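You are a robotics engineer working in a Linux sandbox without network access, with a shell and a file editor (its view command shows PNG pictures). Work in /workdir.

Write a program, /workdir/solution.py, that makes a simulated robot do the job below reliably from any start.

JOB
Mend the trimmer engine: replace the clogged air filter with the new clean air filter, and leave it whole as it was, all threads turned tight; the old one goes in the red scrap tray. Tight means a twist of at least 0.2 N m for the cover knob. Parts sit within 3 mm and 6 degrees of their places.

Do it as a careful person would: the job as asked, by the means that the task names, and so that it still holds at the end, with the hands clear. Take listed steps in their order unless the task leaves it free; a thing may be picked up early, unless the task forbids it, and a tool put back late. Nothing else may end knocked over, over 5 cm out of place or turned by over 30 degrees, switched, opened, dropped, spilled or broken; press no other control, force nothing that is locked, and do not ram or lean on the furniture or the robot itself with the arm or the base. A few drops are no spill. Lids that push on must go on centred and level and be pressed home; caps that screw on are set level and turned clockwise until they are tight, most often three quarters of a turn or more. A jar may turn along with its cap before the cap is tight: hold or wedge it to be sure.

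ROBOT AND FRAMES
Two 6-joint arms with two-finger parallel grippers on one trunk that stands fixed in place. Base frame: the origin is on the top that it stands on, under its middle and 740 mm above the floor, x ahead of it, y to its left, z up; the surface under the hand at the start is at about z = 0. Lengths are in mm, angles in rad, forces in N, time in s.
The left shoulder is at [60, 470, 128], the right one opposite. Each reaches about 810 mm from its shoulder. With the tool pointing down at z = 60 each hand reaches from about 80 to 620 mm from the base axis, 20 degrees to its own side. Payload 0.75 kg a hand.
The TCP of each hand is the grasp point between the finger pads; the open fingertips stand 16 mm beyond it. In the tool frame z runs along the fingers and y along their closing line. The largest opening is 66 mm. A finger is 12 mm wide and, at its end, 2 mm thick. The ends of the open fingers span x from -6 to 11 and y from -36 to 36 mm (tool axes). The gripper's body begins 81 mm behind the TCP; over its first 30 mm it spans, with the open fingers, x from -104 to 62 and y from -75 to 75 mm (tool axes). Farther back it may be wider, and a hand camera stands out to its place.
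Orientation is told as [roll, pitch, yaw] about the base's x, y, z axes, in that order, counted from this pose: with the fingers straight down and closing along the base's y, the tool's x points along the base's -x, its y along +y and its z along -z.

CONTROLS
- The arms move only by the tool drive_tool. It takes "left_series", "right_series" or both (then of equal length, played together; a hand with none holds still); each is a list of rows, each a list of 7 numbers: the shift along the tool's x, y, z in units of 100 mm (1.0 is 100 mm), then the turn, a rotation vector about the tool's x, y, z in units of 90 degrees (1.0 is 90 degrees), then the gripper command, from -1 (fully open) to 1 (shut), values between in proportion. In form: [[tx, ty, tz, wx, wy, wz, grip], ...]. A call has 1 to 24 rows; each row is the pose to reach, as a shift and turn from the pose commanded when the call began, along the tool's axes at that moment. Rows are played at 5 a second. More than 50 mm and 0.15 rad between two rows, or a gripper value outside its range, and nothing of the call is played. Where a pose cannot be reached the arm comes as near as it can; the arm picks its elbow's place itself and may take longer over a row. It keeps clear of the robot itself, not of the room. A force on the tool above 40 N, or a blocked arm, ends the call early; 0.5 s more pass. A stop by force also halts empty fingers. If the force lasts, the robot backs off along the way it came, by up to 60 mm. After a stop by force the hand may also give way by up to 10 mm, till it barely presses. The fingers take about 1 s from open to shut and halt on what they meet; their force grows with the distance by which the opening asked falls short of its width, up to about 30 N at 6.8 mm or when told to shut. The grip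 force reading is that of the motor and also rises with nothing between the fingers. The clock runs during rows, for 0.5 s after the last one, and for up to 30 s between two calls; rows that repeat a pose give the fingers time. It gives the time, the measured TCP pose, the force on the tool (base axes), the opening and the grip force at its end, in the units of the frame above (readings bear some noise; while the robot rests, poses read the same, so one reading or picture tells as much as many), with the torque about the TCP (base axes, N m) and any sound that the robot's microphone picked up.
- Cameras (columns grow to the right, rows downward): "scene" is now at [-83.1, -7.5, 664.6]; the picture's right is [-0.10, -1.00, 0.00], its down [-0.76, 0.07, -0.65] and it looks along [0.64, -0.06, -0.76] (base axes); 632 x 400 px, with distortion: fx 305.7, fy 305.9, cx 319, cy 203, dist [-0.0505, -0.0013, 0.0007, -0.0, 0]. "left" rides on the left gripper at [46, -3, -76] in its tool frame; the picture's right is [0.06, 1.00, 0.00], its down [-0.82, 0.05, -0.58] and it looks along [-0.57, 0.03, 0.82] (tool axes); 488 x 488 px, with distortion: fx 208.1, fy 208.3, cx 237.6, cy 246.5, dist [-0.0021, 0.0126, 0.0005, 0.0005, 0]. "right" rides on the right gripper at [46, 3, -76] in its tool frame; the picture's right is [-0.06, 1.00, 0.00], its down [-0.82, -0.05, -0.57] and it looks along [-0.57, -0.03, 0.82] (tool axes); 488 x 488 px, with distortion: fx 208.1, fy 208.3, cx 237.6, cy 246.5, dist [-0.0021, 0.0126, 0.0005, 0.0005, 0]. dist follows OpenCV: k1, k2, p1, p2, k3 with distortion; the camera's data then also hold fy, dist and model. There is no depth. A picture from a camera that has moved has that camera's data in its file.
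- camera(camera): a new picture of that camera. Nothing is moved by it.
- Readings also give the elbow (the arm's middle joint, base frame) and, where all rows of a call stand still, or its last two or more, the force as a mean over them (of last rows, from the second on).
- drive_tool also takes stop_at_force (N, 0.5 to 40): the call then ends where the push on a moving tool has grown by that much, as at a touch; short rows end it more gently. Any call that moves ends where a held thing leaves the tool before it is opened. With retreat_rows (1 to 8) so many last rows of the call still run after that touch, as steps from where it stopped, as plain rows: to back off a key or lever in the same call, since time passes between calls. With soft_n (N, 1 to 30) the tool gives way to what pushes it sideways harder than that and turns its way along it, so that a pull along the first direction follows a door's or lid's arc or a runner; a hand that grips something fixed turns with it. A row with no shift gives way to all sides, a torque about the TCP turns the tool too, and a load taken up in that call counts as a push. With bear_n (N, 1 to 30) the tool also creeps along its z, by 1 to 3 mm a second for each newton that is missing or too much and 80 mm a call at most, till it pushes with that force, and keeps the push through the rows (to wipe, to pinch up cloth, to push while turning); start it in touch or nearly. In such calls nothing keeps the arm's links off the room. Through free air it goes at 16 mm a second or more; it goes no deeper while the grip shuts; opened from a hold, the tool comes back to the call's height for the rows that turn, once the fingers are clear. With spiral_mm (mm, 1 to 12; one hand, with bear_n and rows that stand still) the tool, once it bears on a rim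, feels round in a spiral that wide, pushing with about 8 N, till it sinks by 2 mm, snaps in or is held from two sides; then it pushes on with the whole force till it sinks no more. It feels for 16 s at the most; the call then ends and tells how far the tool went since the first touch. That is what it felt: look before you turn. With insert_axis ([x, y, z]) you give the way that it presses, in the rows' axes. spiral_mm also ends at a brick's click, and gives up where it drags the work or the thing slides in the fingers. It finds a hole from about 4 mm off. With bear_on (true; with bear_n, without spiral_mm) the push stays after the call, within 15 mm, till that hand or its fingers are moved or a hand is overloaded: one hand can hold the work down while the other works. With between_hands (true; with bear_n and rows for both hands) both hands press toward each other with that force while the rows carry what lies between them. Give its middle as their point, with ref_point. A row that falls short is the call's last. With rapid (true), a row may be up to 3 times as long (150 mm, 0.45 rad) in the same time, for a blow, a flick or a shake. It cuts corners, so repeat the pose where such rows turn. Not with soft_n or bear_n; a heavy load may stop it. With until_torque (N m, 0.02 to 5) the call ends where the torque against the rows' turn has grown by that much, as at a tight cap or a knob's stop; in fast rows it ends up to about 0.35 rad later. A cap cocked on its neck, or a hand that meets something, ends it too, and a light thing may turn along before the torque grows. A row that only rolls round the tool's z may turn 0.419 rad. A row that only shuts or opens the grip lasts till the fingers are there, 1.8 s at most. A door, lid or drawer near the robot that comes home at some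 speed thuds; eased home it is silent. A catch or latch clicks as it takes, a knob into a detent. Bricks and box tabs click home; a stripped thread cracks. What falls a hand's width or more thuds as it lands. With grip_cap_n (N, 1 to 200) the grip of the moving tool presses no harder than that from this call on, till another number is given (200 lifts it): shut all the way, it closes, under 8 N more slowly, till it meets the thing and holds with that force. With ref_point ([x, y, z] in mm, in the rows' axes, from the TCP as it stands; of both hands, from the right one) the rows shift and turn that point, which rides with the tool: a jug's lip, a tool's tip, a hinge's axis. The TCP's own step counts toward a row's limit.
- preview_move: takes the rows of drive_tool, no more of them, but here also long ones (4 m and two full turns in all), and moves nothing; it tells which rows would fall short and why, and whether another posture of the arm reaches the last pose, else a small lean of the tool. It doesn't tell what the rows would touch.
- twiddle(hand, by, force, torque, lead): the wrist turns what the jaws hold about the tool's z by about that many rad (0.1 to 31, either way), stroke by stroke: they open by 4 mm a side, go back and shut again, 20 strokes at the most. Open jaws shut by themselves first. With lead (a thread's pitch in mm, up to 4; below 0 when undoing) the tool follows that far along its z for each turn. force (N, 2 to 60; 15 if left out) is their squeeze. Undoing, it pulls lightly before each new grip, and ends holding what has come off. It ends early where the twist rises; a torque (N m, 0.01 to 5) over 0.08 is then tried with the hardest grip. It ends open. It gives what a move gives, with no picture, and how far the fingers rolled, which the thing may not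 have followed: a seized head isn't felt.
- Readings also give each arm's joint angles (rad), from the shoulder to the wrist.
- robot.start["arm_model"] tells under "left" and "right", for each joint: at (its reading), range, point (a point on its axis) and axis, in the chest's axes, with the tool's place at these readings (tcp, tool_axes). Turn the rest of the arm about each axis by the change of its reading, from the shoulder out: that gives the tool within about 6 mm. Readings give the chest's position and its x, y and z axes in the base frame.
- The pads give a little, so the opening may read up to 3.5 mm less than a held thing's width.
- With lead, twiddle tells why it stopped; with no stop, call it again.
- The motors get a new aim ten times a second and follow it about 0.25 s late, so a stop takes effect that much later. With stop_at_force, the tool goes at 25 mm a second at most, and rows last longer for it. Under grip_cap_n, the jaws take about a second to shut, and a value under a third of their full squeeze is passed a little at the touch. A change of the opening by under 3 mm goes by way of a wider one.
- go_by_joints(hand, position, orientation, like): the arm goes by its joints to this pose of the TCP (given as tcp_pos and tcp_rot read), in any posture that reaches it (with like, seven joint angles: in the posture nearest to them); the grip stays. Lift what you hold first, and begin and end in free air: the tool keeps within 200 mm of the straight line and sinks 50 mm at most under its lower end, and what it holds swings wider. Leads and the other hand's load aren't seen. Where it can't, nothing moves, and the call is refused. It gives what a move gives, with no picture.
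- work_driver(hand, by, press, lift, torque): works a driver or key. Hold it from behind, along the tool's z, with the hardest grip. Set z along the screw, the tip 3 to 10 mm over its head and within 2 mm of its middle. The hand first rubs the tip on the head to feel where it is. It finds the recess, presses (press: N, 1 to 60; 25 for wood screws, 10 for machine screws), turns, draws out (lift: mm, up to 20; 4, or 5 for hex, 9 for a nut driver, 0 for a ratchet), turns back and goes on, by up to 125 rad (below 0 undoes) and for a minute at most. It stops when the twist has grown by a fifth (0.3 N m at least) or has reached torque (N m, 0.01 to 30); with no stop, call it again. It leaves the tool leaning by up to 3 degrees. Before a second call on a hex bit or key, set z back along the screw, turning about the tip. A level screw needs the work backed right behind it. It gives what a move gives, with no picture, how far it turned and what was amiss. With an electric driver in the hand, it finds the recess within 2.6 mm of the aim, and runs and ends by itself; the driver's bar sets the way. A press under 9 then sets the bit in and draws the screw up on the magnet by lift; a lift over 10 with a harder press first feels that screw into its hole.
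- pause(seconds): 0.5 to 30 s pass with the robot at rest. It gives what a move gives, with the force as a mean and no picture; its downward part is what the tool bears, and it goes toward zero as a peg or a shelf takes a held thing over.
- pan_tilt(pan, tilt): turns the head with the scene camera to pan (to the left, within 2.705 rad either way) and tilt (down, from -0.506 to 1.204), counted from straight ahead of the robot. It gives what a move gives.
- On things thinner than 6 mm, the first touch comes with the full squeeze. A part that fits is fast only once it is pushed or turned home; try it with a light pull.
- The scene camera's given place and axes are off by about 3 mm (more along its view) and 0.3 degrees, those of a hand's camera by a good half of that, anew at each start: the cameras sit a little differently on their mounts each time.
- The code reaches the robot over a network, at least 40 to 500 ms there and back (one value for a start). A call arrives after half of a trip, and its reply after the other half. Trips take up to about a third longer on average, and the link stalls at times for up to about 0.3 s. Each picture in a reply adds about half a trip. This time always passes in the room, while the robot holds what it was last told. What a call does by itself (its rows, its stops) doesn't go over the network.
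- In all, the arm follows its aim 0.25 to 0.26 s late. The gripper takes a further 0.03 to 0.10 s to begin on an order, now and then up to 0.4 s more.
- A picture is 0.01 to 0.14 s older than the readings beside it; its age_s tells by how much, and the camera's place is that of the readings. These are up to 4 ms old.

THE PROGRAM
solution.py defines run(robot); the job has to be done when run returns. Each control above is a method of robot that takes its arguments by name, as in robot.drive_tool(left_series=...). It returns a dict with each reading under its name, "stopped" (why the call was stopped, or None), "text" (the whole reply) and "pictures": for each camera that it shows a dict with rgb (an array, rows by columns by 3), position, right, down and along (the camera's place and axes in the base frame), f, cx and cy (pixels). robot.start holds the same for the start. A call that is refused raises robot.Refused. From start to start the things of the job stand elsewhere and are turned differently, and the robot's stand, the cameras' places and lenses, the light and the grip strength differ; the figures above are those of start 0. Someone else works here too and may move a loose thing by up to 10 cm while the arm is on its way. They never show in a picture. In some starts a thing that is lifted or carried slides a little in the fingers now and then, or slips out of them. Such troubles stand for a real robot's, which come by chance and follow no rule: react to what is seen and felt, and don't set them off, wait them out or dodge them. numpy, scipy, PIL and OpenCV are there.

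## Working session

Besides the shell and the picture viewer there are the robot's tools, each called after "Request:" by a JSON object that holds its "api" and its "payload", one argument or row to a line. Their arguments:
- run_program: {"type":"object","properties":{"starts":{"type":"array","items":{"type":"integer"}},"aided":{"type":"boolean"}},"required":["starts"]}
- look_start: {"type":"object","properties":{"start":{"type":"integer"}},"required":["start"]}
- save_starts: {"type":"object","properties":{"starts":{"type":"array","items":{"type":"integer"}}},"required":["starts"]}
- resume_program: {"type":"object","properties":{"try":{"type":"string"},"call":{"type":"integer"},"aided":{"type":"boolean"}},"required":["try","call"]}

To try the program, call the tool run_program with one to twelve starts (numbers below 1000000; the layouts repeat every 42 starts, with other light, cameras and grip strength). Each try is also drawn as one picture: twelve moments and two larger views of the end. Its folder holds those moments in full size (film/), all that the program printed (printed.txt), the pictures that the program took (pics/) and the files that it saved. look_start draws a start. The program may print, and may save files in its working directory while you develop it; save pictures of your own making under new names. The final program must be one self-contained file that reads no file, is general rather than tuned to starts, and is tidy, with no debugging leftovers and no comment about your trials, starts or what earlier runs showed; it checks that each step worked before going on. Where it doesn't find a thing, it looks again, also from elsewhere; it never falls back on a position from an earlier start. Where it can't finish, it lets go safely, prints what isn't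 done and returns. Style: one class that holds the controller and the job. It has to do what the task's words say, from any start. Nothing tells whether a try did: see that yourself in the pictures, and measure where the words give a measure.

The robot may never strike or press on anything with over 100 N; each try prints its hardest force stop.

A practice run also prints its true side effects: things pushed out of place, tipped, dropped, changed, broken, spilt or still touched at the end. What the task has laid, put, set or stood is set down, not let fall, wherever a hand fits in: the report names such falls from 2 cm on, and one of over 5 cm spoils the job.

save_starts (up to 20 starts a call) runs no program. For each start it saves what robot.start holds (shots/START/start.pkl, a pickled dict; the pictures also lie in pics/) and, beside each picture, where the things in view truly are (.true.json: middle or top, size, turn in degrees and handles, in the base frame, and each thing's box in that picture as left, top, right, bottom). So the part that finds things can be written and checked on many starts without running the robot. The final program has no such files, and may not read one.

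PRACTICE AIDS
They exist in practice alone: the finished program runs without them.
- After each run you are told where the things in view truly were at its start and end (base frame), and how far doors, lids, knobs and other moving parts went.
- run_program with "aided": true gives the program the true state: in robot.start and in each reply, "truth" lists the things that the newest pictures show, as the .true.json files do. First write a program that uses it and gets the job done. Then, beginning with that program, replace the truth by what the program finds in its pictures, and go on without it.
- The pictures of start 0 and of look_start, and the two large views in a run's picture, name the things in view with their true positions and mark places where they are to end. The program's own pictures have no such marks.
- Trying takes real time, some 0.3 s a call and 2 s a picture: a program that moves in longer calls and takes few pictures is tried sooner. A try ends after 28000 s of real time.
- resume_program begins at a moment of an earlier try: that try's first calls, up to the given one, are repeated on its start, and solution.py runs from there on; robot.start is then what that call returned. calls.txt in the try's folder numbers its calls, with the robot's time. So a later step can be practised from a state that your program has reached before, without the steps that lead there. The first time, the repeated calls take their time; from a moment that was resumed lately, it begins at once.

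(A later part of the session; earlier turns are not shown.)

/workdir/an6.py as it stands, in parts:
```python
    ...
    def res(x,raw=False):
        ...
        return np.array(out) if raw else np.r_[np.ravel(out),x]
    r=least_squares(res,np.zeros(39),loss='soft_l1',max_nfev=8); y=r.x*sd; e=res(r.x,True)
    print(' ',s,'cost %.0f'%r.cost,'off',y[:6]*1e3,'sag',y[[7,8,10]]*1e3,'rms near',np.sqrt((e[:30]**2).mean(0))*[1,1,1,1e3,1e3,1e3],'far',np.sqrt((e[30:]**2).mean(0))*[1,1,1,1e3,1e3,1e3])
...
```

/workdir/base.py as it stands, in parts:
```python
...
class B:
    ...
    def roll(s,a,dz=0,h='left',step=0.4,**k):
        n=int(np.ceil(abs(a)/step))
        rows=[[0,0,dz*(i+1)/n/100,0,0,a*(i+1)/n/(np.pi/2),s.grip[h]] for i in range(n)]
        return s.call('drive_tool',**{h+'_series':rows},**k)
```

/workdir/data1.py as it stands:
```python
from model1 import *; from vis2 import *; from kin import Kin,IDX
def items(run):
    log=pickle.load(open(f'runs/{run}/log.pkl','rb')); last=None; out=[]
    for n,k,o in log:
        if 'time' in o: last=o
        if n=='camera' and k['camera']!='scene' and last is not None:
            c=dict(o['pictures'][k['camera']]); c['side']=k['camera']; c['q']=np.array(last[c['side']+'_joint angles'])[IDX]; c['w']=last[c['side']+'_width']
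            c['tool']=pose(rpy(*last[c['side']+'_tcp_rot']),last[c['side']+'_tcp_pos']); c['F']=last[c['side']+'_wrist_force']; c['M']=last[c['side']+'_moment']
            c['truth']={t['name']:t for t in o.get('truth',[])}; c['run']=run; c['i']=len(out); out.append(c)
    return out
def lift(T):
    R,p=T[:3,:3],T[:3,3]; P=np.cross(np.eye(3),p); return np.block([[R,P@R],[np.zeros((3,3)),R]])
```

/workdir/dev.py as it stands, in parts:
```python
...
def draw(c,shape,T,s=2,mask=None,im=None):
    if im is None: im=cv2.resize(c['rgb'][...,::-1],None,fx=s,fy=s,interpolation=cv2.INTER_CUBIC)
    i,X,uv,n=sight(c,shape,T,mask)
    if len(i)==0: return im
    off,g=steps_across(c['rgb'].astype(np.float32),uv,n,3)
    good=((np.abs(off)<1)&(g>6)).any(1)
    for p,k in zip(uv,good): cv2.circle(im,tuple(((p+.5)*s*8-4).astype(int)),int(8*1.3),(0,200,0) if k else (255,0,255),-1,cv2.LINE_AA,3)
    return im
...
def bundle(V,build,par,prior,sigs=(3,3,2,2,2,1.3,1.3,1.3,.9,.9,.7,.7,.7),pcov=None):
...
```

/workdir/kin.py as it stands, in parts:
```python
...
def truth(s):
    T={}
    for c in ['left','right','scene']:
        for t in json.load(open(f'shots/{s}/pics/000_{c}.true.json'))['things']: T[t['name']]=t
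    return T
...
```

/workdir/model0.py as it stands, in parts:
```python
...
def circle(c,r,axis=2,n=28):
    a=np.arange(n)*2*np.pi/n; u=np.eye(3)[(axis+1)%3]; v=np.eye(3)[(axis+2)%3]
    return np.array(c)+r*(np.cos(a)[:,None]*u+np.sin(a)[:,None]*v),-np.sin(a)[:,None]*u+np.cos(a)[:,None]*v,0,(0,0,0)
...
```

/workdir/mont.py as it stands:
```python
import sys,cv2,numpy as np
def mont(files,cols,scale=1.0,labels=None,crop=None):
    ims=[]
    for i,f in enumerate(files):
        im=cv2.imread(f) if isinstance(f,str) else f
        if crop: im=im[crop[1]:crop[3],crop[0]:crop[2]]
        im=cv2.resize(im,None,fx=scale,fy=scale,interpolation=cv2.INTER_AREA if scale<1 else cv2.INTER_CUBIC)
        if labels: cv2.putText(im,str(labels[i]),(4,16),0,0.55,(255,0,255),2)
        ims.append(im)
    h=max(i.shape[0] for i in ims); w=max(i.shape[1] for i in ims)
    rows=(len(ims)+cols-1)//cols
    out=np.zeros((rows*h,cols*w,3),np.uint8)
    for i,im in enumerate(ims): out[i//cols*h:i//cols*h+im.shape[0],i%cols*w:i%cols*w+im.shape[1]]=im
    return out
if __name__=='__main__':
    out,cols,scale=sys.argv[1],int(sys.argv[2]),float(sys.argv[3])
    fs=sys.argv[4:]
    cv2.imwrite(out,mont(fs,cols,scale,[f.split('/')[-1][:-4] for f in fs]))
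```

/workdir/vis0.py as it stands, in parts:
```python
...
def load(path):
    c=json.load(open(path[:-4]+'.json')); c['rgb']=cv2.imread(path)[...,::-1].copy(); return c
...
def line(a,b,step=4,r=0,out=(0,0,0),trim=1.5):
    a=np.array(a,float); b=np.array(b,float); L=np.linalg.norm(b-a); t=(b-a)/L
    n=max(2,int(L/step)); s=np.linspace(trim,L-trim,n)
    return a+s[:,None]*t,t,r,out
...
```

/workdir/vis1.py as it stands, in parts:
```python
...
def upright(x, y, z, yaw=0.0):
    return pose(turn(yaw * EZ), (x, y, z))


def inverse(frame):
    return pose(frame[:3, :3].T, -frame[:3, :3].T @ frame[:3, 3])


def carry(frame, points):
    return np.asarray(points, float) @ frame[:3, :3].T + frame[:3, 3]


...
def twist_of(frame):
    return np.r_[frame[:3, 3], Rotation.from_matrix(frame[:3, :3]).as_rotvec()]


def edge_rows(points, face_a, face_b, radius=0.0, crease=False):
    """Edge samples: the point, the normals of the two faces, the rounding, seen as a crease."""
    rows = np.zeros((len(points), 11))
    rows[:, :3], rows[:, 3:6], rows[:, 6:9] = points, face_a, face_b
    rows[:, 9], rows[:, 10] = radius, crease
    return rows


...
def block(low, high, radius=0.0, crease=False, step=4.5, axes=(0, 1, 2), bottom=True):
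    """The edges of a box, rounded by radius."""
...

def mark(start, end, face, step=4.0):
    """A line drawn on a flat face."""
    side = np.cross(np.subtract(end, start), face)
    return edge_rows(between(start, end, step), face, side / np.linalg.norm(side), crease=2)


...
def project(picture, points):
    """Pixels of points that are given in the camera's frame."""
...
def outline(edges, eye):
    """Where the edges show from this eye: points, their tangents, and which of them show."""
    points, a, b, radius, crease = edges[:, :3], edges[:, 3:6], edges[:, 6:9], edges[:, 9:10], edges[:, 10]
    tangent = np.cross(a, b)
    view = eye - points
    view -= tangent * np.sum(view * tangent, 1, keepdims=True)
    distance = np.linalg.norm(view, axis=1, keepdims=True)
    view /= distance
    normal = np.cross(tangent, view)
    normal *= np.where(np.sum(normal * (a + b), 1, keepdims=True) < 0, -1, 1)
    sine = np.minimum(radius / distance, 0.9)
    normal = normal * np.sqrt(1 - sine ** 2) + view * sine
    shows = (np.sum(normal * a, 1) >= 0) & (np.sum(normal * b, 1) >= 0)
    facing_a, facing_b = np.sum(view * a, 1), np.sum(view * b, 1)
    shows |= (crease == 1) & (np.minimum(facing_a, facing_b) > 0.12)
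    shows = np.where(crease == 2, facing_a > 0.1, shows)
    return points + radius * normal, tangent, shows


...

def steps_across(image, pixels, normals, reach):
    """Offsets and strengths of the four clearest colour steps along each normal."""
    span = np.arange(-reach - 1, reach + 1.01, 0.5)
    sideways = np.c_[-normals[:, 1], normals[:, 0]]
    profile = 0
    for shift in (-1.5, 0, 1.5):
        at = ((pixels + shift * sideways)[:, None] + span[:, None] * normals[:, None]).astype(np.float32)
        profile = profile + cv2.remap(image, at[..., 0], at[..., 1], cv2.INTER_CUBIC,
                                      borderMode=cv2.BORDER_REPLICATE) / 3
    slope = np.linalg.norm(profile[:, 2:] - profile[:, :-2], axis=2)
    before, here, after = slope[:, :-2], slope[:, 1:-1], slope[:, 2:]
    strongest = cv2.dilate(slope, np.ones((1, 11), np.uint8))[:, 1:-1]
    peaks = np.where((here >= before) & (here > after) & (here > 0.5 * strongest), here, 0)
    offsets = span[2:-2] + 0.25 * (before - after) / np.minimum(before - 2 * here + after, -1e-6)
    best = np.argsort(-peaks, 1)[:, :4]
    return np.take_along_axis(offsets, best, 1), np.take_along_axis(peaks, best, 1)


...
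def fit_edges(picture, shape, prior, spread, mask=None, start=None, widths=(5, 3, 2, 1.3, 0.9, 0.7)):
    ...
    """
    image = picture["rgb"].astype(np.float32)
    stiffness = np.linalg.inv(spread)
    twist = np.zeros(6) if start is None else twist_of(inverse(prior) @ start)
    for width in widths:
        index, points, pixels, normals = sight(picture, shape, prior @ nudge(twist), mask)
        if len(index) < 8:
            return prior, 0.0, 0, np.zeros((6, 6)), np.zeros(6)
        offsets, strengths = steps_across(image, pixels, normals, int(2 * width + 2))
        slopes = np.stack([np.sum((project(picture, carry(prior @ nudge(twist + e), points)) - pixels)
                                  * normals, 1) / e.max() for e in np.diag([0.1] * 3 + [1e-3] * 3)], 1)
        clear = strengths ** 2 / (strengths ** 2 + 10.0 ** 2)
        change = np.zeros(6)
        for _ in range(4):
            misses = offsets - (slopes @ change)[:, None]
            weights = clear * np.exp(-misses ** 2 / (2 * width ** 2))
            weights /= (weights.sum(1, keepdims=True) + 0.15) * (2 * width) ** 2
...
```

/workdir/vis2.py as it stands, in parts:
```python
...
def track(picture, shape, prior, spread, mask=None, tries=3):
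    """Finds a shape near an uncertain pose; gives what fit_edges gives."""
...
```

```bash
cd /workdir; python3 - <<'EOF'
s=open('an6.py').read()
s=s.replace("r=least_squares(res,np.zeros(39),loss='soft_l1',max_nfev=8); y=r.x*sd; e=res(r.x,True)",
"""x=np.zeros(39); act=np.flatnonzero(sd)
    for it in range(4):
        r=res(x); J=np.stack([(res(x+np.eye(39)[j]*1e-3)-r)/1e-3 for j in act],1); dx=np.zeros(len(act))
        for m in range(5):
            w=1/(1+((r+J@dx)/3)**2) if it else np.ones(len(r)); w[-39:]=1; dx=-np.linalg.solve(J.T@(J*w[:,None]),J.T@(w*r))
        x[act]+=dx
    y=x*sd; e=res(x,True); cost=(9*np.log1p((res(x)/3)**2)).sum()""").replace("r.cost","cost")
open('an6.py','w').write(s)
EOF
time python3 an6.py | grep -v '^   .*\[ *-\?0\. *-\?0\. *-\?0\. *-\?0\. *-\?0\. *-\?0\.\] tool \[ *-\?0\. *-\?0\. *-\?0\. '
```

```text
off
  10 cost 302 off [ -17.9    6.6  -11.7   -4.4   53.5 -115.7] sag [0. 0. 0.] rms near [0.4 0.3 0.8 2.4 2.4 1.8] far [0.8 1.  1.3 4.4 4.6 2.8]
  20 cost 353 off [ 26.   -0.8   3.7  -7.4 -43.8 -11.9] sag [0. 0. 0.] rms near [0.4 0.3 0.6 3.3 1.4 1.9] far [2.2 1.4 1.8 5.5 5.1 3.8]
  28 cost 282 off [-0.4 -6.3  6.2  5.4 -9.8 29.4] sag [0. 0. 0.] rms near [0.3 0.3 0.7 3.1 2.9 1.5] far [1.3 1.  1.3 2.7 3.7 2.7]
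  39 cost 501 off [  21.9    9.7   -7.8 -104.7   31.7  -16.5] sag [0. 0. 0.] rms near [0.5 0.6 0.9 4.9 2.4 2.1] far [1.5 1.1 1.1 2.4 5.1 2.4]
off+sag
  10 cost 242 off [ -17.4   22.3   -1.6   -5.1   55.9 -116.1] sag [-12.7 -22.2  -3.6] rms near [0.4 0.3 0.5 2.5 2.9 1.8] far [1.  1.  1.1 3.8 3.6 2.8]
  20 cost 345 off [ 26.2  -1.9  17.8  -7.5 -43.7 -11.3] sag [  1.6 -19.7 -19.3] rms near [0.4 0.3 0.6 3.2 1.4 1.9] far [2.2 1.4 1.8 5.4 5.1 3.9]
  28 cost 253 off [-0.3  1.5 13.9  5.4 -8.6 29. ] sag [ -6.2 -15.  -28.1] rms near [0.3 0.4 0.5 2.9 2.8 1.6] far [1.1 0.9 1.2 3.  2.8 2.7]
  39 cost 400 off [  21.8   40.2  -17.  -105.1   35.2  -20.5] sag [-22.7  -3.7 -15.4] rms near [0.5 0.7 0.4 5.5 2.7 2.1] far [2.  1.7 1.1 5.3 4.7 3. ]
off+sag+base
  10 cost 185 off [  -9.3   -5.    10.    -5.2   50.9 -112.5] sag [ -3.9 -19.7 -10.8] rms near [0.3 0.3 0.5 2.2 1.8 1.9] far [0.9 0.7 1.4 2.6 3.8 2.9]
  20 cost 251 off [ 18.2   6.9  13.8  -2.5 -48.  -18.9] sag [ -7.5 -23.4  -1.1] rms near [0.4 0.3 0.5 2.4 1.6 1.8] far [0.9 0.7 1.2 2.6 3.7 2.6]
  28 cost 210 off [  5.1  -3.6  19.5   5.4 -15.7  29.2] sag [ -5.8 -17.9 -11.1] rms near [0.3 0.3 0.5 2.1 2.  1.6] far [0.9 0.9 1.1 2.2 3.  2.8]
  39 cost 222 off [  27.9   -3.6   20.2 -106.7   21.3  -11.6] sag [ -5.9  -9.7 -20.6] rms near [0.4 0.4 0.3 2.8 2.  2.2] far [1.2 1.  1.1 4.2 2.5 3.1]
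off+sag+base+tool
  10 cost 165 off [ -10.3   -5.6    7.2   -5.2   50.5 -114.2] sag [ -6.  -15.5   0.4] rms near [0.3 0.3 0.5 2.4 1.6 1.9] far [1.1 0.6 1.5 1.9 4.  2.9]
       base [ 2.5  0.9 -0.5 12.4  9.6 -6.6] tool [ 0.3  0.3  3.   0.5 -1.1  0.8] [0. 0. 0. 0. 0. 0. 0. 0. 0. 0. 0. 0.]
  20 cost 209 off [ 17.3   4.    8.3  -2.8 -46.4 -21.1] sag [ -8.3 -16.   14.3] rms near [0.3 0.2 0.4 1.6 1.5 1.7] far [1.  0.4 1.3 2.6 3.4 2.5]
       base [-3.   2.9 -0.6 13.   2.   9.2] tool [ 0.4 -0.1  3.6 -2.5 -0.1  0.1] [0. 0. 0. 0. 0. 0. 0. 0. 0. 0. 0. 0.]
  28 cost 175 off [  3.4  -3.9  16.3   5.5 -15.5  26.4] sag [ -6.8 -12.7   9.8] rms near [0.3 0.2 0.4 2.  1.9 1.4] far [1.  0.7 1.1 2.4 2.8 2.6]
       base [0.  2.9 2.8 7.5 6.  0.9] tool [ 0.2  0.2  3.2 -1.6  0.3 -0.2] [0. 0. 0. 0. 0. 0. 0. 0. 0. 0. 0. 0.]
  39 cost 194 off [  27.4   -4.8   18.  -106.1   20.9  -12.6] sag [-6.9 -6.5  1.7] rms near [0.3 0.3 0.3 1.9 1.6 2.1] far [1.2 0.8 1.2 1.9 2.3 2.9]
       base [ 2.7 -2.8  2.6 11.1  7.6 -9.7] tool [ 0.3 -0.2  3.7 -3.   0.   0.1] [0. 0. 0. 0. 0. 0. 0. 0. 0. 0. 0. 0.]
off+sag+base+tool+tau
  10 cost 143 off [ -10.4   -2.8    2.    -5.2   51.2 -114.2] sag [ -5.7 -10.1  -3.6] rms near [0.3 0.3 0.5 2.2 1.8 1.8] far [1.  0.7 1.3 2.1 4.1 2.9]
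       base [ 2.5  0.9 -0.2 10.5  8.2 -6.7] tool [ 0.2  0.3  2.5  0.1 -0.6  0.8] [-0.1 -2.2  0.2 -3.7 -0.4 -1.7  0.   0.   0.   0.   0.   0. ]
  20 cost 172 off [ 18.2   9.5   1.6  -3.4 -44.2 -20.6] sag [ -8.2 -13.5   4.2] rms near [0.3 0.2 0.4 1.9 1.9 1.7] far [0.9 0.5 1.  2.2 3.9 2.5]
       base [-3.1  3.2 -0.3 10.1  1.   9.7] tool [ 0.2 -0.2  3.2 -2.9  0.8  0.1] [ 0.6 -2.4  0.2 -4.3 -0.7 -0.6  0.   0.   0.   0.   0.   0. ]
  28 cost 157 off [  3.7  -3.7  17.4   5.2 -13.8  26.8] sag [ -5.1 -17.1   2.5] rms near [0.3 0.3 0.4 2.2 2.  1.4] far [0.9 0.7 0.9 2.2 2.8 2.6]
       base [0.  2.9 2.5 6.7 5.7 0.9] tool [ 0.2  0.1  3.1 -1.9  0.7 -0.2] [ 0.3 -1.9  0.1 -2.3 -0.5 -1.2  0.   0.   0.   0.   0.   0. ]
  39 cost 170 off [  27.    -4.7   18.1 -105.5   20.6  -12.8] sag [-6.7 -7.8  3.1] rms near [0.3 0.3 0.3 1.9 1.5 2.2] far [1.2 0.8 1.  1.6 2.4 2.8]
       base [ 2.7 -2.4  1.7 11.9  7.3 -9.5] tool [ 0.3 -0.3  3.2 -3.5  0.2  0.1] [ 1.3 -0.  -0.3 -5.2  0.3 -0.   0.   0.   0.   0.   0.   0. ]
off+sag+tool+gain
  10 cost 178 off [ -16.8   11.5  -22.6   -5.3   55.4 -113.8] sag [  2.4   0.6 -21. ] rms near [0.3 0.3 0.5 2.8 2.5 1.8] far [0.8 0.7 0.9 4.2 3.5 2.4]
       base [0. 0. 0. 0. 0. 0.] tool [-0.1  0.3 -0.3 -0.1  2.4  0.8] [ 0.   0.   0.   0.   0.   0.  -3.   0.8  7.9  4.7  3.7 -0.1]
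  20 cost 223 off [ 24.5 -11.8   1.7  -6.2 -36.6 -19.2] sag [ 7.6 -3.7 -5. ] rms near [0.3 0.3 0.4 1.7 1.6 1.8] far [1.3 0.8 1.3 1.6 6.  4.1]
       base [0. 0. 0. 0. 0. 0.] tool [ 0.4 -0.1  2.4 -3.6  0.4  0.1] [ 0.   0.   0.   0.   0.   0.  12.3  4.9  3.8  4.3 -3.7  0.8]
  28 cost 160 off [ -0.6 -15.4  -1.5   5.1  -6.   26. ] sag [ 12.    2.4 -22.7] rms near [0.3 0.2 0.4 2.2 2.3 1.5] far [0.8 1.2 0.7 3.1 2.7 4.1]
       base [0. 0. 0. 0. 0. 0.] tool [ 0.   0.2  0.7 -1.6  2.4 -0.2] [ 0.   0.   0.   0.   0.   0.   6.5  2.9  6.2  3.1 -5.  -0. ]
  39 cost 209 off [  22.    18.3  -40.3 -105.9   33.4  -16.4] sag [  4.7  19.4 -33.2] rms near [0.4 0.4 0.3 2.8 2.2 2.1] far [0.7 0.8 1.1 4.2 3.8 2.7]
       base [0. 0. 0. 0. 0. 0.] tool [-0.  -0.4 -1.2 -4.8  3.   0.1] [  0.    0.    0.    0.    0.    0.  -10.3  -2.5  11.6  11.8   2.6  -1. ]
real	0m15.259s
user	0m15.331s
sys	0m0.131s
```

```bash
cd /workdir; python3 - <<'EOF'
import cv2,numpy as np
from mont import mont
def cr(f,cx,cy,r,g=.55):
    im=cv2.imread(f); im=cv2.getRectSubPix(im,(2*r,2*r),(cx,cy)); return cv2.resize((255*(im/255.)**g).astype(np.uint8),(480,480),interpolation=cv2.INTER_CUBIC)
a='runs/009_start0/pics/'; b='runs/010_start0/pics/'; c='runs/012_start10/pics/'
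ims=[cr(a+'128_left.png',234,222,55),cr(a+'135_left.png',228,225,55),cr(a+'137_left.png',222,195,45),cr(b+'181_left.png',398,60,35),
cr(b+'204_left.png',234,195,95),cr(b+'194_left.png',234,185,105),cr(c+'083_left.png',275,205,70,.9),cr(c+'081_left.png',272,215,55,.9)]
cv2.imwrite('v/a.png',mont(ims,4,1))
EOF
```

```text
(no output)
```

View /workdir/v/a.png

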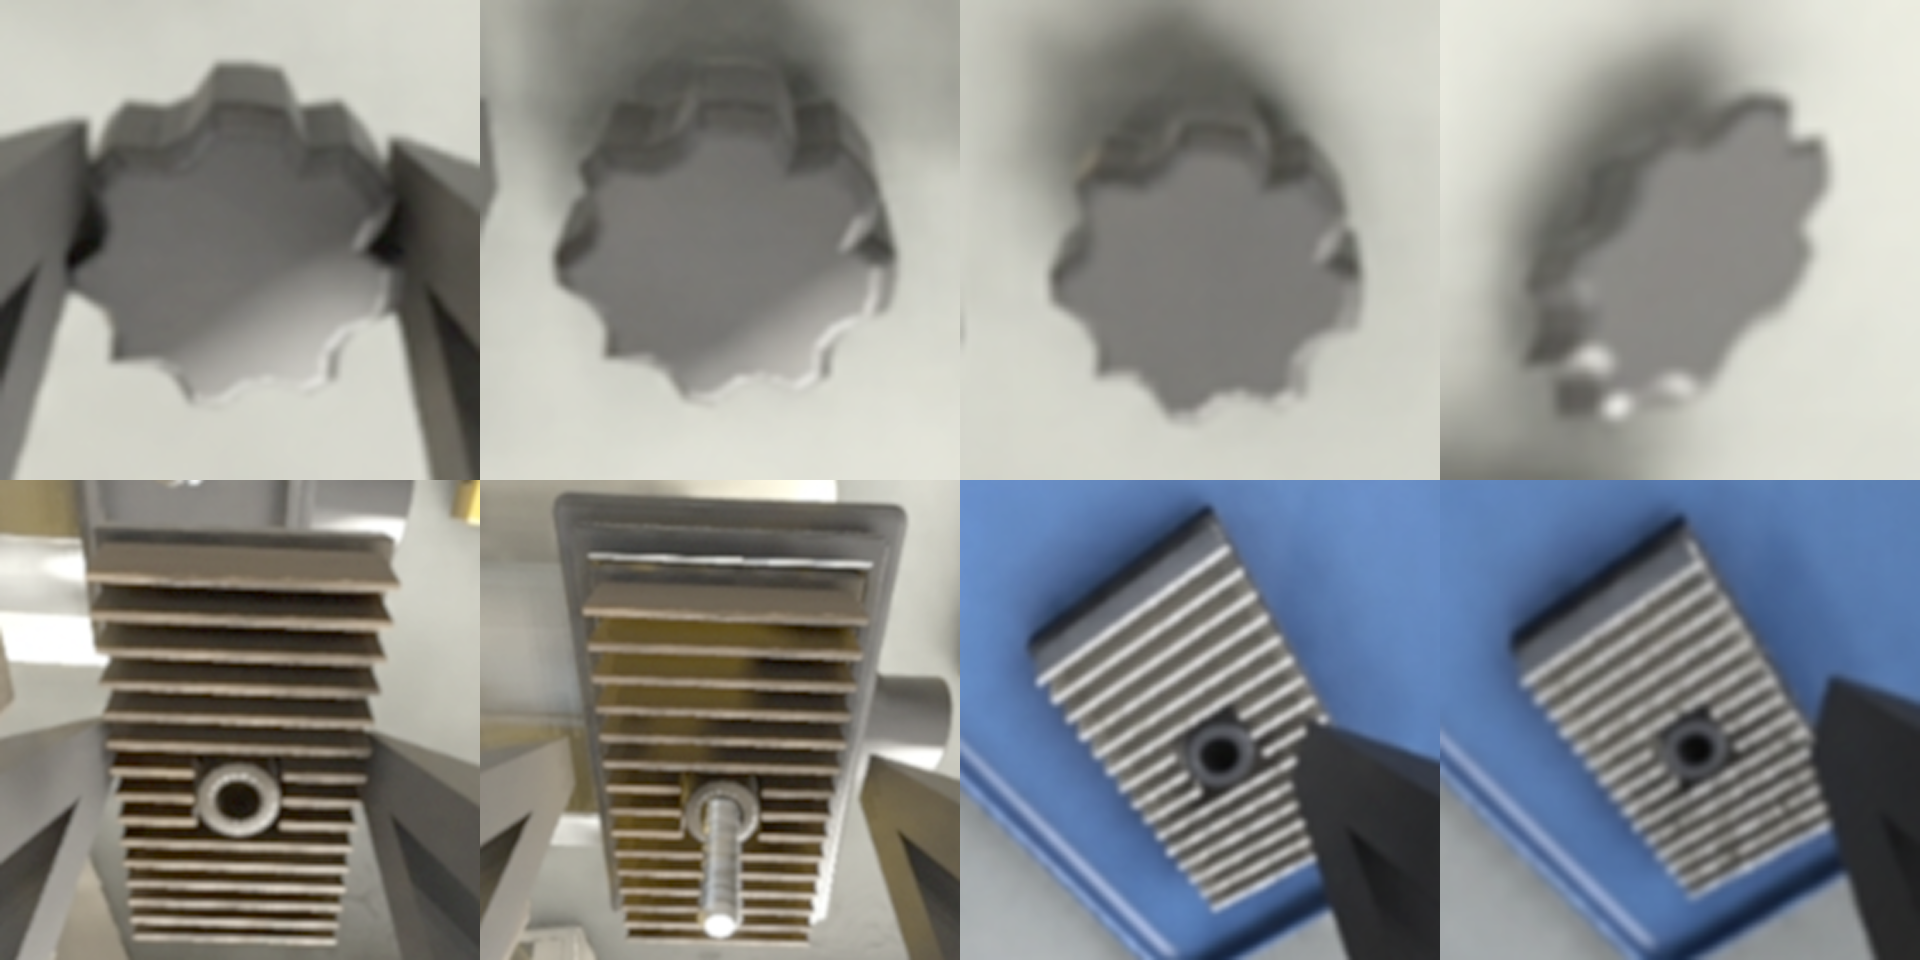

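```bash
cd /workdir; cat > an7.py <<'EOF'
from data1 import *
V=pickle.load(open('V3b.pkl','rb')); ims=[]
g=np.linspace(-24,24,480); X,Y=np.meshgrid(g,-g)
for c in V:
    if c['i'] in (24,28) and c['s0']!=6:
        uv=project(c,carry(c['T'],np.dstack([X,Y,X*0+196-150]))).astype(np.float32)
        im=cv2.remap(c['rgb'][...,::-1].copy(),uv[...,0],uv[...,1],cv2.INTER_CUBIC); im=(255*(im/255.)**.6).astype(np.uint8)
        for r in(13,15,17): cv2.circle(im,(240,240),r*10,(255,0,255),1)
        ims.append(im); print(c['s0'],inverse(c['T'])[:3,3].round())
cv2.imwrite('v/a.png',mont(ims,4,.9))
EOF
python3 an7.py
```

```text
10 [-65.  40. 176.]
10 [ 14.   1. 172.]
20 [-54.  19. 169.]
20 [ 26. -13. 169.]
28 [-63.  34. 168.]
28 [ 15.   4. 168.]
39 [-60.  43. 175.]
39 [ 21.  11. 167.]
```

View /workdir/v/a.png

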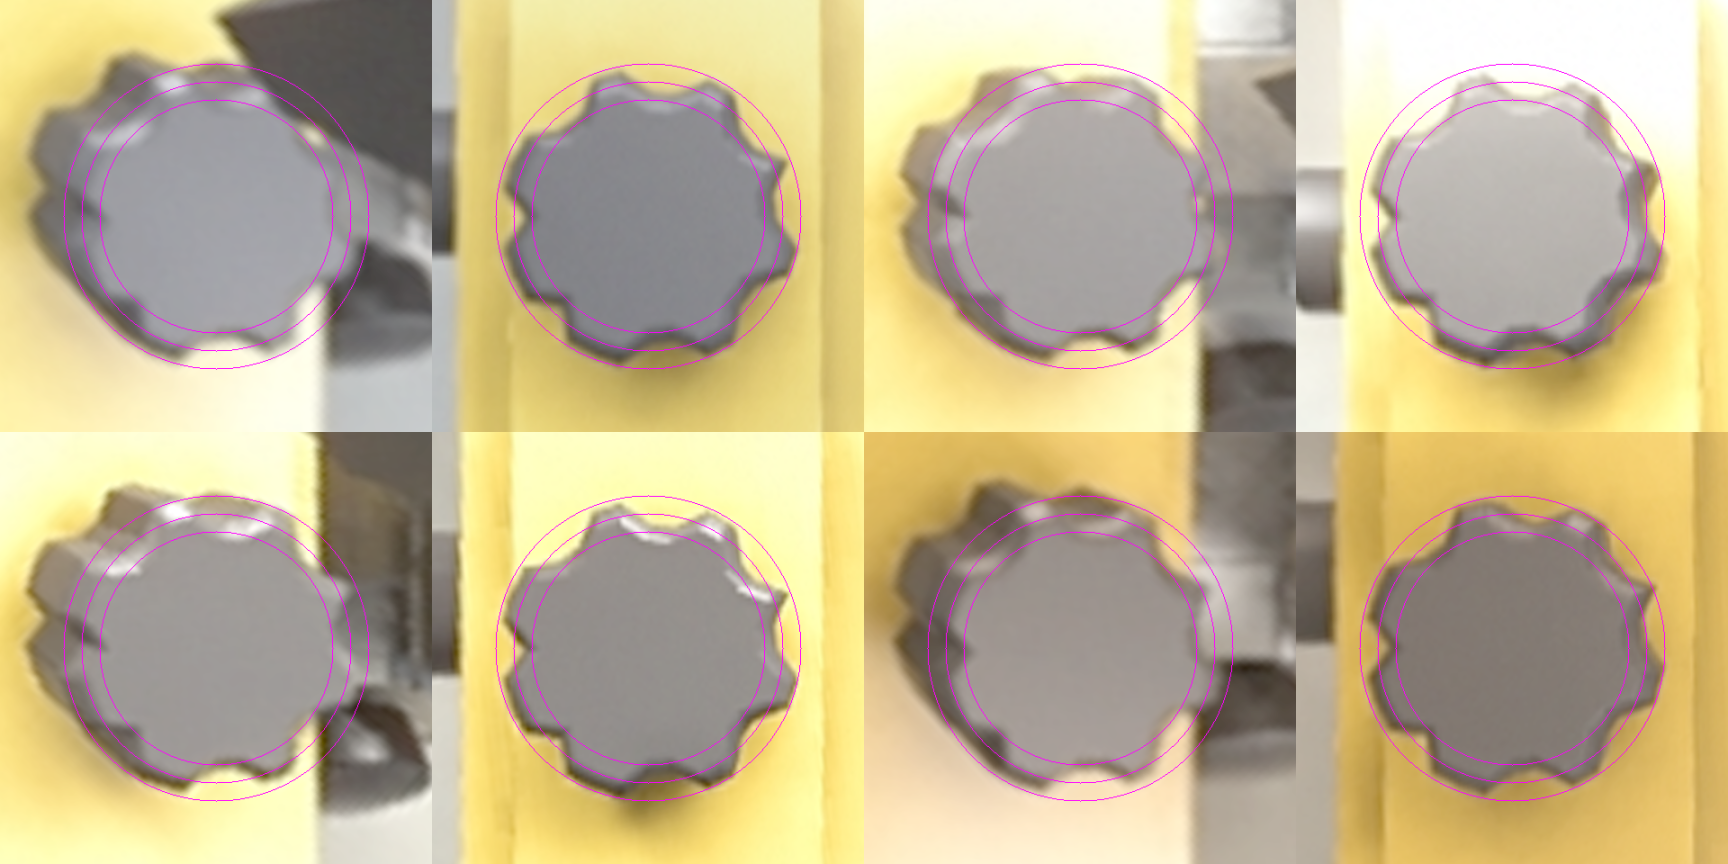

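```bash
cd /workdir; cat > an7.py <<'EOF'
from data1 import *
V=pickle.load(open('V3b.pkl','rb')); ims=[]
a=np.radians(np.arange(0,360,.25))[None]; r=np.arange(19,11,-.04)[:,None]
for c in V:
    if c['i'] in (28,) and c['s0']!=6:
        uv=project(c,carry(c['T'],np.dstack([r*np.cos(a),r*np.sin(a),r*a*0+193-150]))).astype(np.float32)
        im=cv2.remap(c['rgb'][...,::-1].copy(),uv[...,0],uv[...,1],cv2.INTER_CUBIC); ims.append(im.astype(float))
im=np.vstack([np.mean(ims,0),ims[0],ims[3]]).astype(np.uint8)
for k in range(0,360,10): cv2.line(im,(k*4,0),(k*4,600 if k%30==0 else 12),(255,0,255),1); cv2.putText(im,str(k),(k*4+2,25),0,.4,(0,0,0))
for k in (13,15,17):
    for o in (0,200,400): cv2.line(im,(0,o+(19-k)*25),(1440,o+(19-k)*25),(255,200,0),1)
cv2.imwrite('v/a.png',im)
EOF
python3 an7.py
```

```text
(no output)
```

View /workdir/v/a.png

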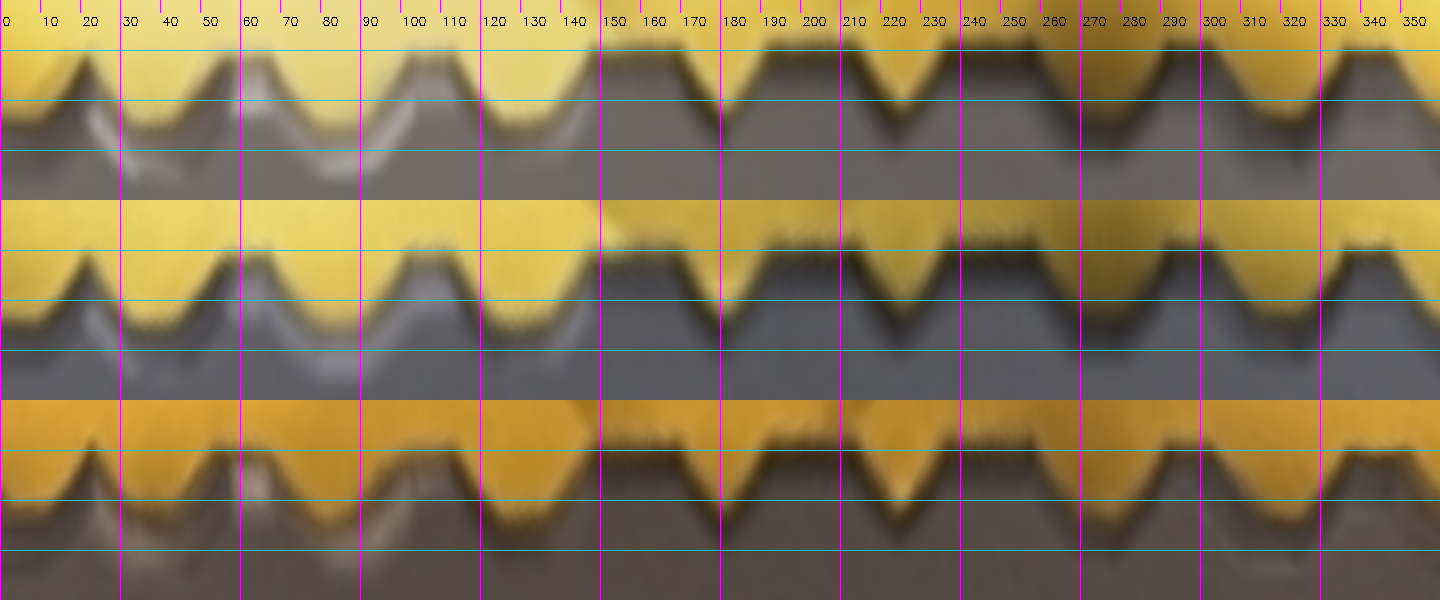

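```bash
cd /workdir; cat > model2.py <<'EOF'
from data1 import *
KP=dict(r1=17,r0=14.3,zt=-2,zb=-10,k=9.0,z1=0)
def knob(p,st=None):
    """origin: middle of the top face"""
    high=np.array([int(c) for c in '00100110011001110111011100110011'])
    a=2*np.pi*np.arange(32)/32; pts=np.where(high,p['r1'],p['r0'])[:,None]*np.c_[np.cos(a),np.sin(a),0*a]
    nx=np.roll(pts,-1,0); mid=(pts+nx)/2; out=np.cross(nx-pts,EZ); out/=np.linalg.norm(out,axis=1,keepdims=True)
    bevel=(out+EZ)/np.sqrt(2); up=np.cross(np.cross(out,EZ),out)
    e=np.vstack([edge_rows(mid+EZ*p['zt'],EZ,out),edge_rows(mid+EZ*p['zb'],-EZ,out)[::1]])
    return e,np.array([((-10,-10,p['zb']-8),(10,10,-2.5)),((-13.5,-4.5,p['zb']),(13.5,4.5,-2.5)),((-4.5,-13.5,p['zb']),(4.5,13.5,-2.5))],float)
FPAR=dict(pitch=5.07,hw=21.5,t=.45,ri=4.2,ro=7,rz=0,bx=22.5,by=38,bz=-19,pz=-19)
def pleats(p,st=None):
    """origin: middle of the top"""
    it=[]
    for i in range(-7,8):
        for s in (-1,1):
            y=i*p['pitch']+s*p['t']
            for a,b in ([(-p['hw'],p['hw'])] if abs(i)>1 else [(-p['hw'],-9),(9,p['hw'])]): it.append(mark((a,y,0),(b,y,0),EZ,9))
    it+=[rim((0,0,p['rz']),p['ri'],EZ,24,2),rim((0,0,p['rz']),p['ro'],EZ,24,2)]
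    it+=[block((-p['bx'],-p['by'],-22),(p['bx'],p['by'],p['bz']),step=3,axes=(0,1))]
    return np.vstack(it),np.array([((-p['hw'],-35.5,-21.5),(p['hw'],35.5,-.3))],float)
CP=dict(vx=30,vy=47,ct=-11.3,rx=20,ry=36,hr=4,cb=-38)
def cover(p,st=None):
    """origin: middle of the top"""
    globals().update({'_'+k:v for k,v in p.items()})
    it=[block((-_vx,-_vy,_cb),(_vx,_vy,_ct),crease=True,step=4),block((-_rx,-_ry,_ct),(_rx,_ry,0),crease=True,step=4,axes=(0,1),bottom=False),rim((0,0,0),_hr,EZ,16,2)]
    return np.vstack(it),np.array([((-_vx,-_vy,_cb),(_vx,_vy,_ct)),((-_rx,-_ry,-20),(_rx,_ry,0))],float)
EOF
cat > an8.py <<'EOF'
from model2 import *; from kin import truth
np.set_printoptions(precision=1,suppress=True,linewidth=220)
V=pickle.load(open('V3b.pkl','rb')); W=[]
for c in V:
    if c['i']<32 and (c['i']%3==0 or c['i']>21) or c['i']>=39:
        c=dict(c); c['T']=c['T0']=c['T']@upright(0,0,46); c['cov']=np.diag([.15,.15,.15,.002,.002,.02])**2; W.append(c)
kp=bundle(W,knob,KP,dict(k=.01,z1=.01),sigs=(1.5,1.5,1,1,1,.7,.7,.7))
ims=[]
def crop(c,sh,T,r,mask=None):
    p=project(c,T[:3,3]); s=240*T[2,3]/(r*208); im=draw(c,sh,T,s,mask); return cv2.getRectSubPix(im,(480,480),tuple((p+.5)*s))
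for c in W[::16][:4]: ims.append(crop(c,knob(kp),c['T'],28,c['mask']))
W=[]
for c in V:
    if 30<=c['i']<=41:
        t=truth(c['s0'])['clean air filter']; F=upright(*t['centre'][:2],26,np.radians(t['yaw'])); T0=c['T']@inverse(c['E'])@F
        c=dict(c); S=np.diag([2.5,2.5,1,.01,.01,.03])**2
        T,sup,n,_,_=track(c,pleats(FPAR),T0,S,c['mask'])
        if n>120 and T[2,3]<330: c['T']=T; c['T0']=T0; c['cov']=S; W.append(c); print(c['s0'],c['i'],round(sup,2),n,twist_of(inverse(T0)@T)[:3],int(T[2,3]),end='; ')
W2=[]
for c in pickle.load(open('V5.pkl','rb')):
    if c['state']=='filter':
        T0=c['T']@upright(0,0,10); S=np.diag([.5,.5,.3,.005,.005,.02])**2; T,sup,n,_,_=track(c,pleats(FPAR),T0,S,c['mask']); print('old',round(sup,2),n,twist_of(inverse(T0)@T)[:3],end='; ')
        c['T']=T; c['T0']=T0; c['cov']=S; W2.append(c)
print(); fp=bundle(W+W2,pleats,FPAR,dict(pitch=.1,pz=.01,t=.2),sigs=(1.5,1.5,1,1,1,.7,.7,.7)); print(fp)
W.sort(key=lambda c:c['T'][2,3])
for c in [W[0],W[-1],W2[1],W2[-1]]: ims.append(crop(c,pleats(fp),c['T'],52,c['mask']))
cv2.imwrite('v/a.png',mont(ims,4,1))
EOF
rm v/a.png; python3 an8.py
```

```text
r1=16.9(0.0) r0=14.2(0.0) zt=-1.3(0.1) zb=-13.8(0.1) k=9.0(0.0) z1=0.0(0.0)
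support 0.85 [0.6 0.6 0.7 0.7 0.7 0.7 0.7 0.7]
10 30 0.81 247 [-2.7 -0.1 -1.1] 254; 10 31 0.83 233 [-1.7 -0.3 -0.2] 249; 10 32 0.77 215 [-0.2  0.3 -0.7] 196; 10 33 0.78 192 [-0.6  0.2 -0.9] 147; 10 36 0.76 235 [ 1.1  0.1 -0.5] 309; 10 38 0.81 234 [ 2.2  0.2 -0.5] 230; 10 39 0.81 233 [-1.4 -0.1 -0.3] 273; 10 40 0.79 233 [-1.3 -0.2 -0.5] 212; 10 41 0.79 233 [-2.8 -0.1 -1.1] 247; 20 31 0.82 207 [ 2.6  0.1 -1.6] 207; 20 32 0.78 233 [ 1.1 -0.2 -2.3] 165; 20 33 0.76 192 [ 1.4  0.4 -3. ] 111; 20 34 0.87 162 [ 1.9  0.7 -0.9] 163; 20 35 0.87 234 [ 2.5  0.1 -0.3] 299; 20 36 0.67 234 [-0.   1.  -0.9] 275; 20 38 0.82 234 [ 1.  -0.1 -0.9] 199; 20 40 0.79 153 [ 2.   0.4 -1.2] 164; 28 30 0.83 212 [-0.   2.8 -0.5] 238; 28 31 0.87 234 [-0.5  3.3 -0.5] 242; 28 33 0.88 147 [ 0.2  2.3 -0.3] 143; 28 36 0.82 232 [ 1.5  2.9 -1.2] 260; 28 37 0.73 234 [ 2.9  1.8 -3.3] 160; 28 39 0.81 234 [-0.2  2.8 -0.3] 257; 28 40 0.88 234 [-0.   3.7 -0.5] 207; 28 41 0.83 234 [-1.1  2.3 -0.8] 232; 39 30 0.79 199 [-3.5 -0.2 -0.4] 243; 39 31 0.79 236 [-4.6 -0.5 -0.9] 234; 39 32 0.82 147 [-3.2 -0.4 -0.2] 175; 39 36 0.75 234 [-5.3 -0.7 -1.2] 239; 39 37 0.71 176 [-3.5 -0.3 -2.1] 124; 39 39 0.82 150 [-4.1 -1.1 -0.2] 246; 39 40 0.79 155 [-5.1 -1.1 -0.4] 182; 39 41 0.79 152 [-3.4 -0.4  0.2] 233; old 0.0 0 [0. 0. 0.]; old 0.0 0 [0. 0. 0.]; old 0.54 236 [-0.1 -0.3  0. ]; old 0.75 210 [0.1 0.6 0.1]; old 0.7 233 [0.7 0.2 0.1]; old 0.61 209 [ 0.1  0.2 -0.2]; old 0.61 209 [ 0.2  0.3 -0.3]; old 0.43 201 [-0.1  0.3 -0.1]; Traceback (most recent call last):
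  File "/workdir/an8.py", line 24, in <module>
    print(); fp=bundle(W+W2,pleats,FPAR,dict(pitch=.1,pz=.01,t=.2),sigs=(1.5,1.5,1,1,1,.7,.7,.7)); print(fp)
                ~~~~~~^^^^^^^^^^^^^^^^^^^^^^^^^^^^^^^^^^^^^^^^^^^^^^^^^^^^^^^^^^^^^^^^^^^^^^^^^^^
  File "/workdir/dev.py", line 23, in bundle
    i,X,uv,n=sight(c,sh,T,c['mask']); off,g=steps_across(c['rgb'].astype(np.float32),uv,n,int(2*sg+2))
                                            ~~~~~~~~~~~~^^^^^^^^^^^^^^^^^^^^^^^^^^^^^^^^^^^^^^^^^^^^^^
  File "/workdir/vis1.py", line 146, in steps_across
    profile = profile + cv2.remap(image, at[..., 0], at[..., 1], cv2.INTER_CUBIC,
                        ~~~~~~~~~^^^^^^^^^^^^^^^^^^^^^^^^^^^^^^^^^^^^^^^^^^^^^^^^
                                  borderMode=cv2.BORDER_REPLICATE) / 3
                                  ^^^^^^^^^^^^^^^^^^^^^^^^^^^^^^^^
cv2.error: OpenCV(4.12.0) /io/opencv/modules/imgproc/src/imgwarp.cpp:1703: error: (-215:Assertion failed) !_map1.empty() in function 'remap'
```

View /workdir/v/a.png

```text
The path /workdir/v/a.png does not exist. Please provide a valid path.
```

```bash
cd /workdir; sed -i "s/c\['cov'\]=S; W2.append(c)/c['cov']=S; W2+=[c]*(n>0)/; s/; print(c\['s0'\],c\['i'\],round(sup,2).*$//; s/; print('old'.*$//" an8.py; sed -i 's/KP=dict.*/KP=dict(r1=17,r0=14.2,zt=-1.3,zb=-13.8)/' model2.py; python3 an8.py
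```

```text
r1=16.9(0.0) r0=14.2(0.0) zt=-1.3(0.1) zb=-13.8(0.1)
support 0.85 [0.6 0.6 0.7 0.7 0.7 0.7 0.7 0.7]

pitch=4.9(0.0) hw=21.5(4.0) t=0.0(0.0) ri=4.1(0.0) ro=6.8(0.0) rz=0.8(0.1) bx=21.9(0.1) by=37.8(0.1) bz=-19.4(0.6) pz=-19.0(0.0)
support 0.811 [0.4 0.6 0.7 0.7 0.8 0.8 0.8 0.8]
{'pitch': 4.8605811356221444, 'hw': 21.51339924879835, 't': 0.040038565092957494, 'ri': 4.077741209297777, 'ro': 6.820550919692852, 'rz': 0.7774346491694945, 'bx': 21.85773332666082, 'by': 37.77268909291535, 'bz': -19.442872767865406, 'pz': -19.0}
```

View /workdir/v/a.png

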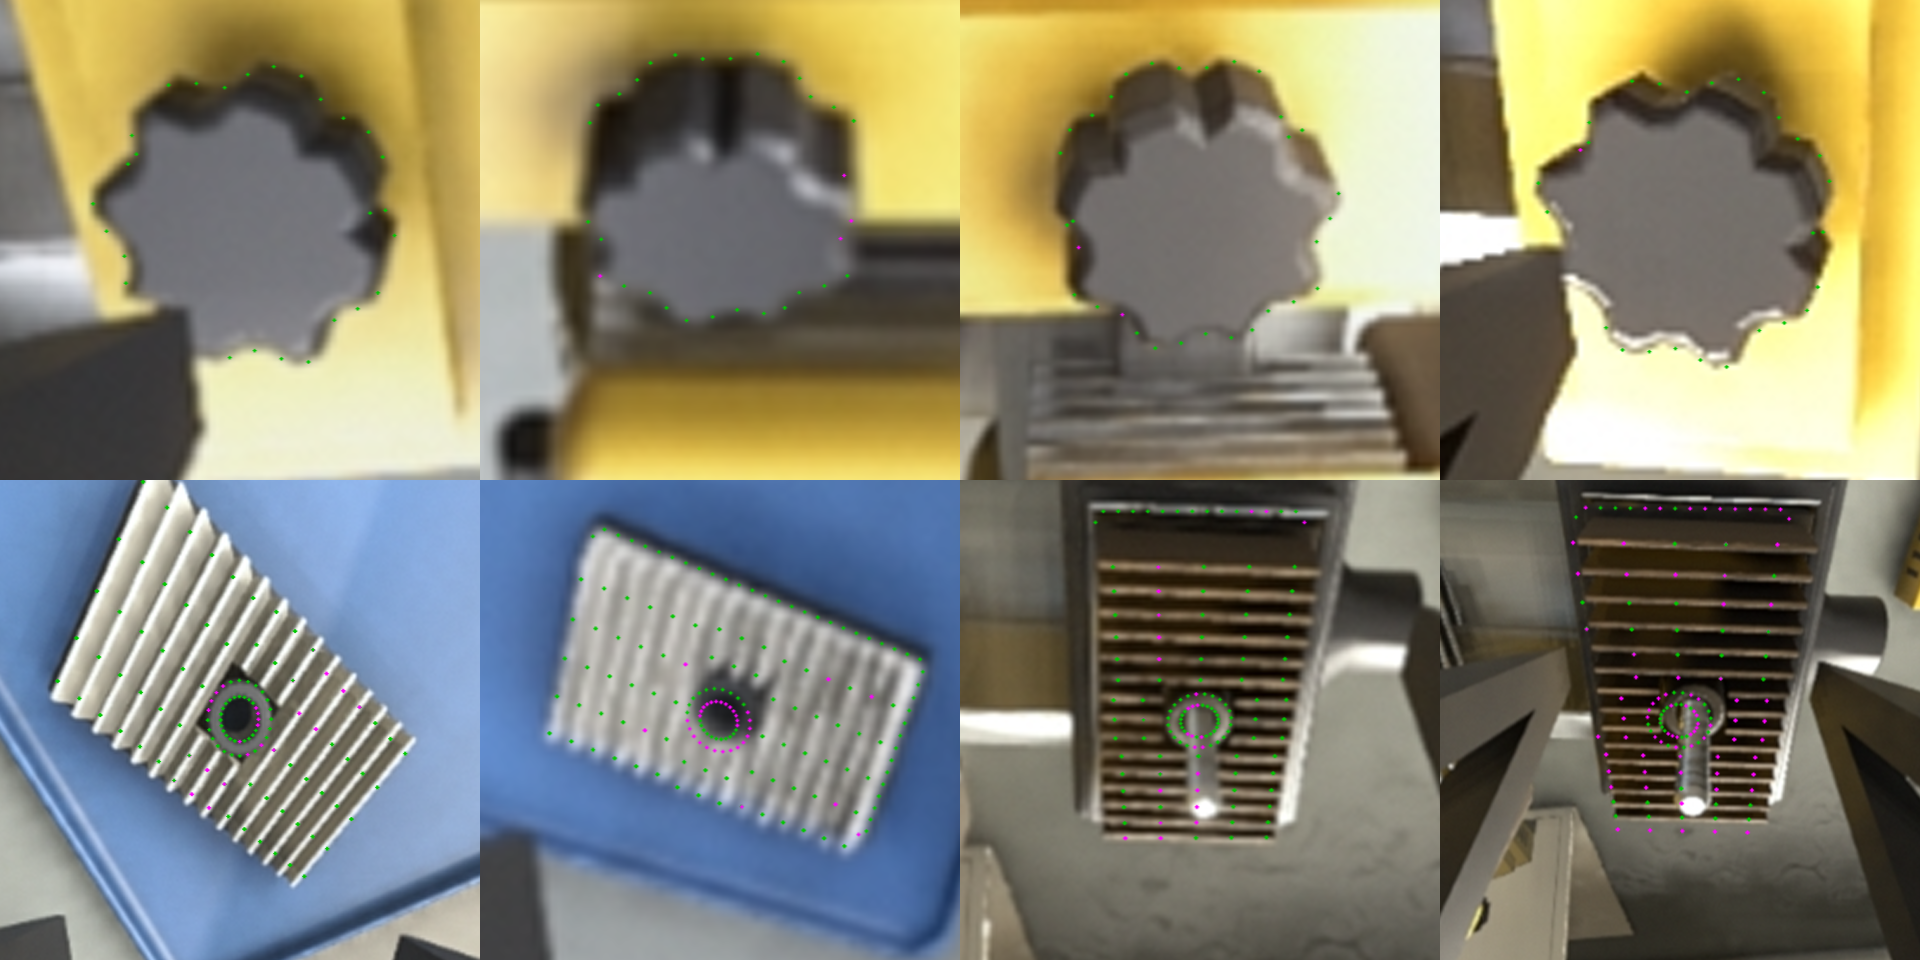

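```bash
cd /workdir; python3 - <<'EOF'
s=open('vis1.py').read()
s=s.replace('''def mark(start, end, face, step=4.0):
    """A line drawn on a flat face."""''','''def mark(start, end, face, step=4.0, kind=2):
    """A line drawn on a flat face."""''').replace("side / np.linalg.norm(side), crease=2)","side / np.linalg.norm(side), crease=kind)")
s=s.replace("np.where(crease == 2, facing_a","np.where(crease >= 2, facing_a")
s=s.replace("def steps_across(image, pixels, normals, reach):","def steps_across(image, pixels, normals, reach, ridges=False):")
s=s.replace('''    before, here, after = slope[:, :-2]''','''    light = np.pad(profile.mean(2), ((0, 0), (2, 2)), "edge")
    crest = 1.5 * np.maximum(light[:, 3:-3] - (light[:, :-6] + light[:, 6:]) / 2, 0)
    slope = np.where(np.reshape(ridges, (-1, 1)), crest, slope)
    before, here, after = slope[:, :-2]''')
s=s.replace("steps_across(image, pixels, normals, int(2 * width + 2))","steps_across(image, pixels, normals, int(2 * width + 2), shape[0][index, 10] == 3)")
open('vis1.py','w').write(s)
s=open('dev.py').read()
s=s.replace("uv,n,3)","uv,n,3,shape[0][i,10]==3)").replace("uv,n,int(2*sg+2))","uv,n,int(2*sg+2),sh[0][i,10]==3)")
open('dev.py','w').write(s)
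s=open('model2.py').read()
s=s.replace("""        for s in (-1,1):
            y=i*p['pitch']+s*p['t']""","""        for s in (1,):
            y=i*p['pitch']""").replace("EZ,9))","EZ,6,3))").replace("pitch=5.07","pitch=4.88").replace("t=.45,ri=4.2,ro=7,rz=0,bx=22.5","ri=4.1,ro=6.8,rz=0.5,bx=22.3").replace(",pz=-19","")
open('model2.py','w').write(s)
EOF
sed -i 's/W2\[-1\]\]/W2[-2]]/' an8.py; python3 an8.py
```

```text
r1=16.9(0.0) r0=14.2(0.0) zt=-1.3(0.1) zb=-13.8(0.1)
support 0.85 [0.6 0.6 0.7 0.7 0.7 0.7 0.7 0.7]

pitch=4.8(0.0) hw=21.5(4.0) ri=4.1(0.0) ro=6.8(0.0) rz=0.5(0.1) bx=21.9(0.1) by=37.7(0.1) bz=-20.6(0.7)
support 0.859 [0.6 0.6 0.8 0.8 0.8 0.8 0.8 0.8]
{'pitch': 4.826656081825472, 'hw': 21.482465860632708, 'ri': 4.133129923409466, 'ro': 6.772657245218496, 'rz': 0.5085267307760034, 'bx': 21.89644903725051, 'by': 37.65192821035782, 'bz': -20.58197695484703}
```

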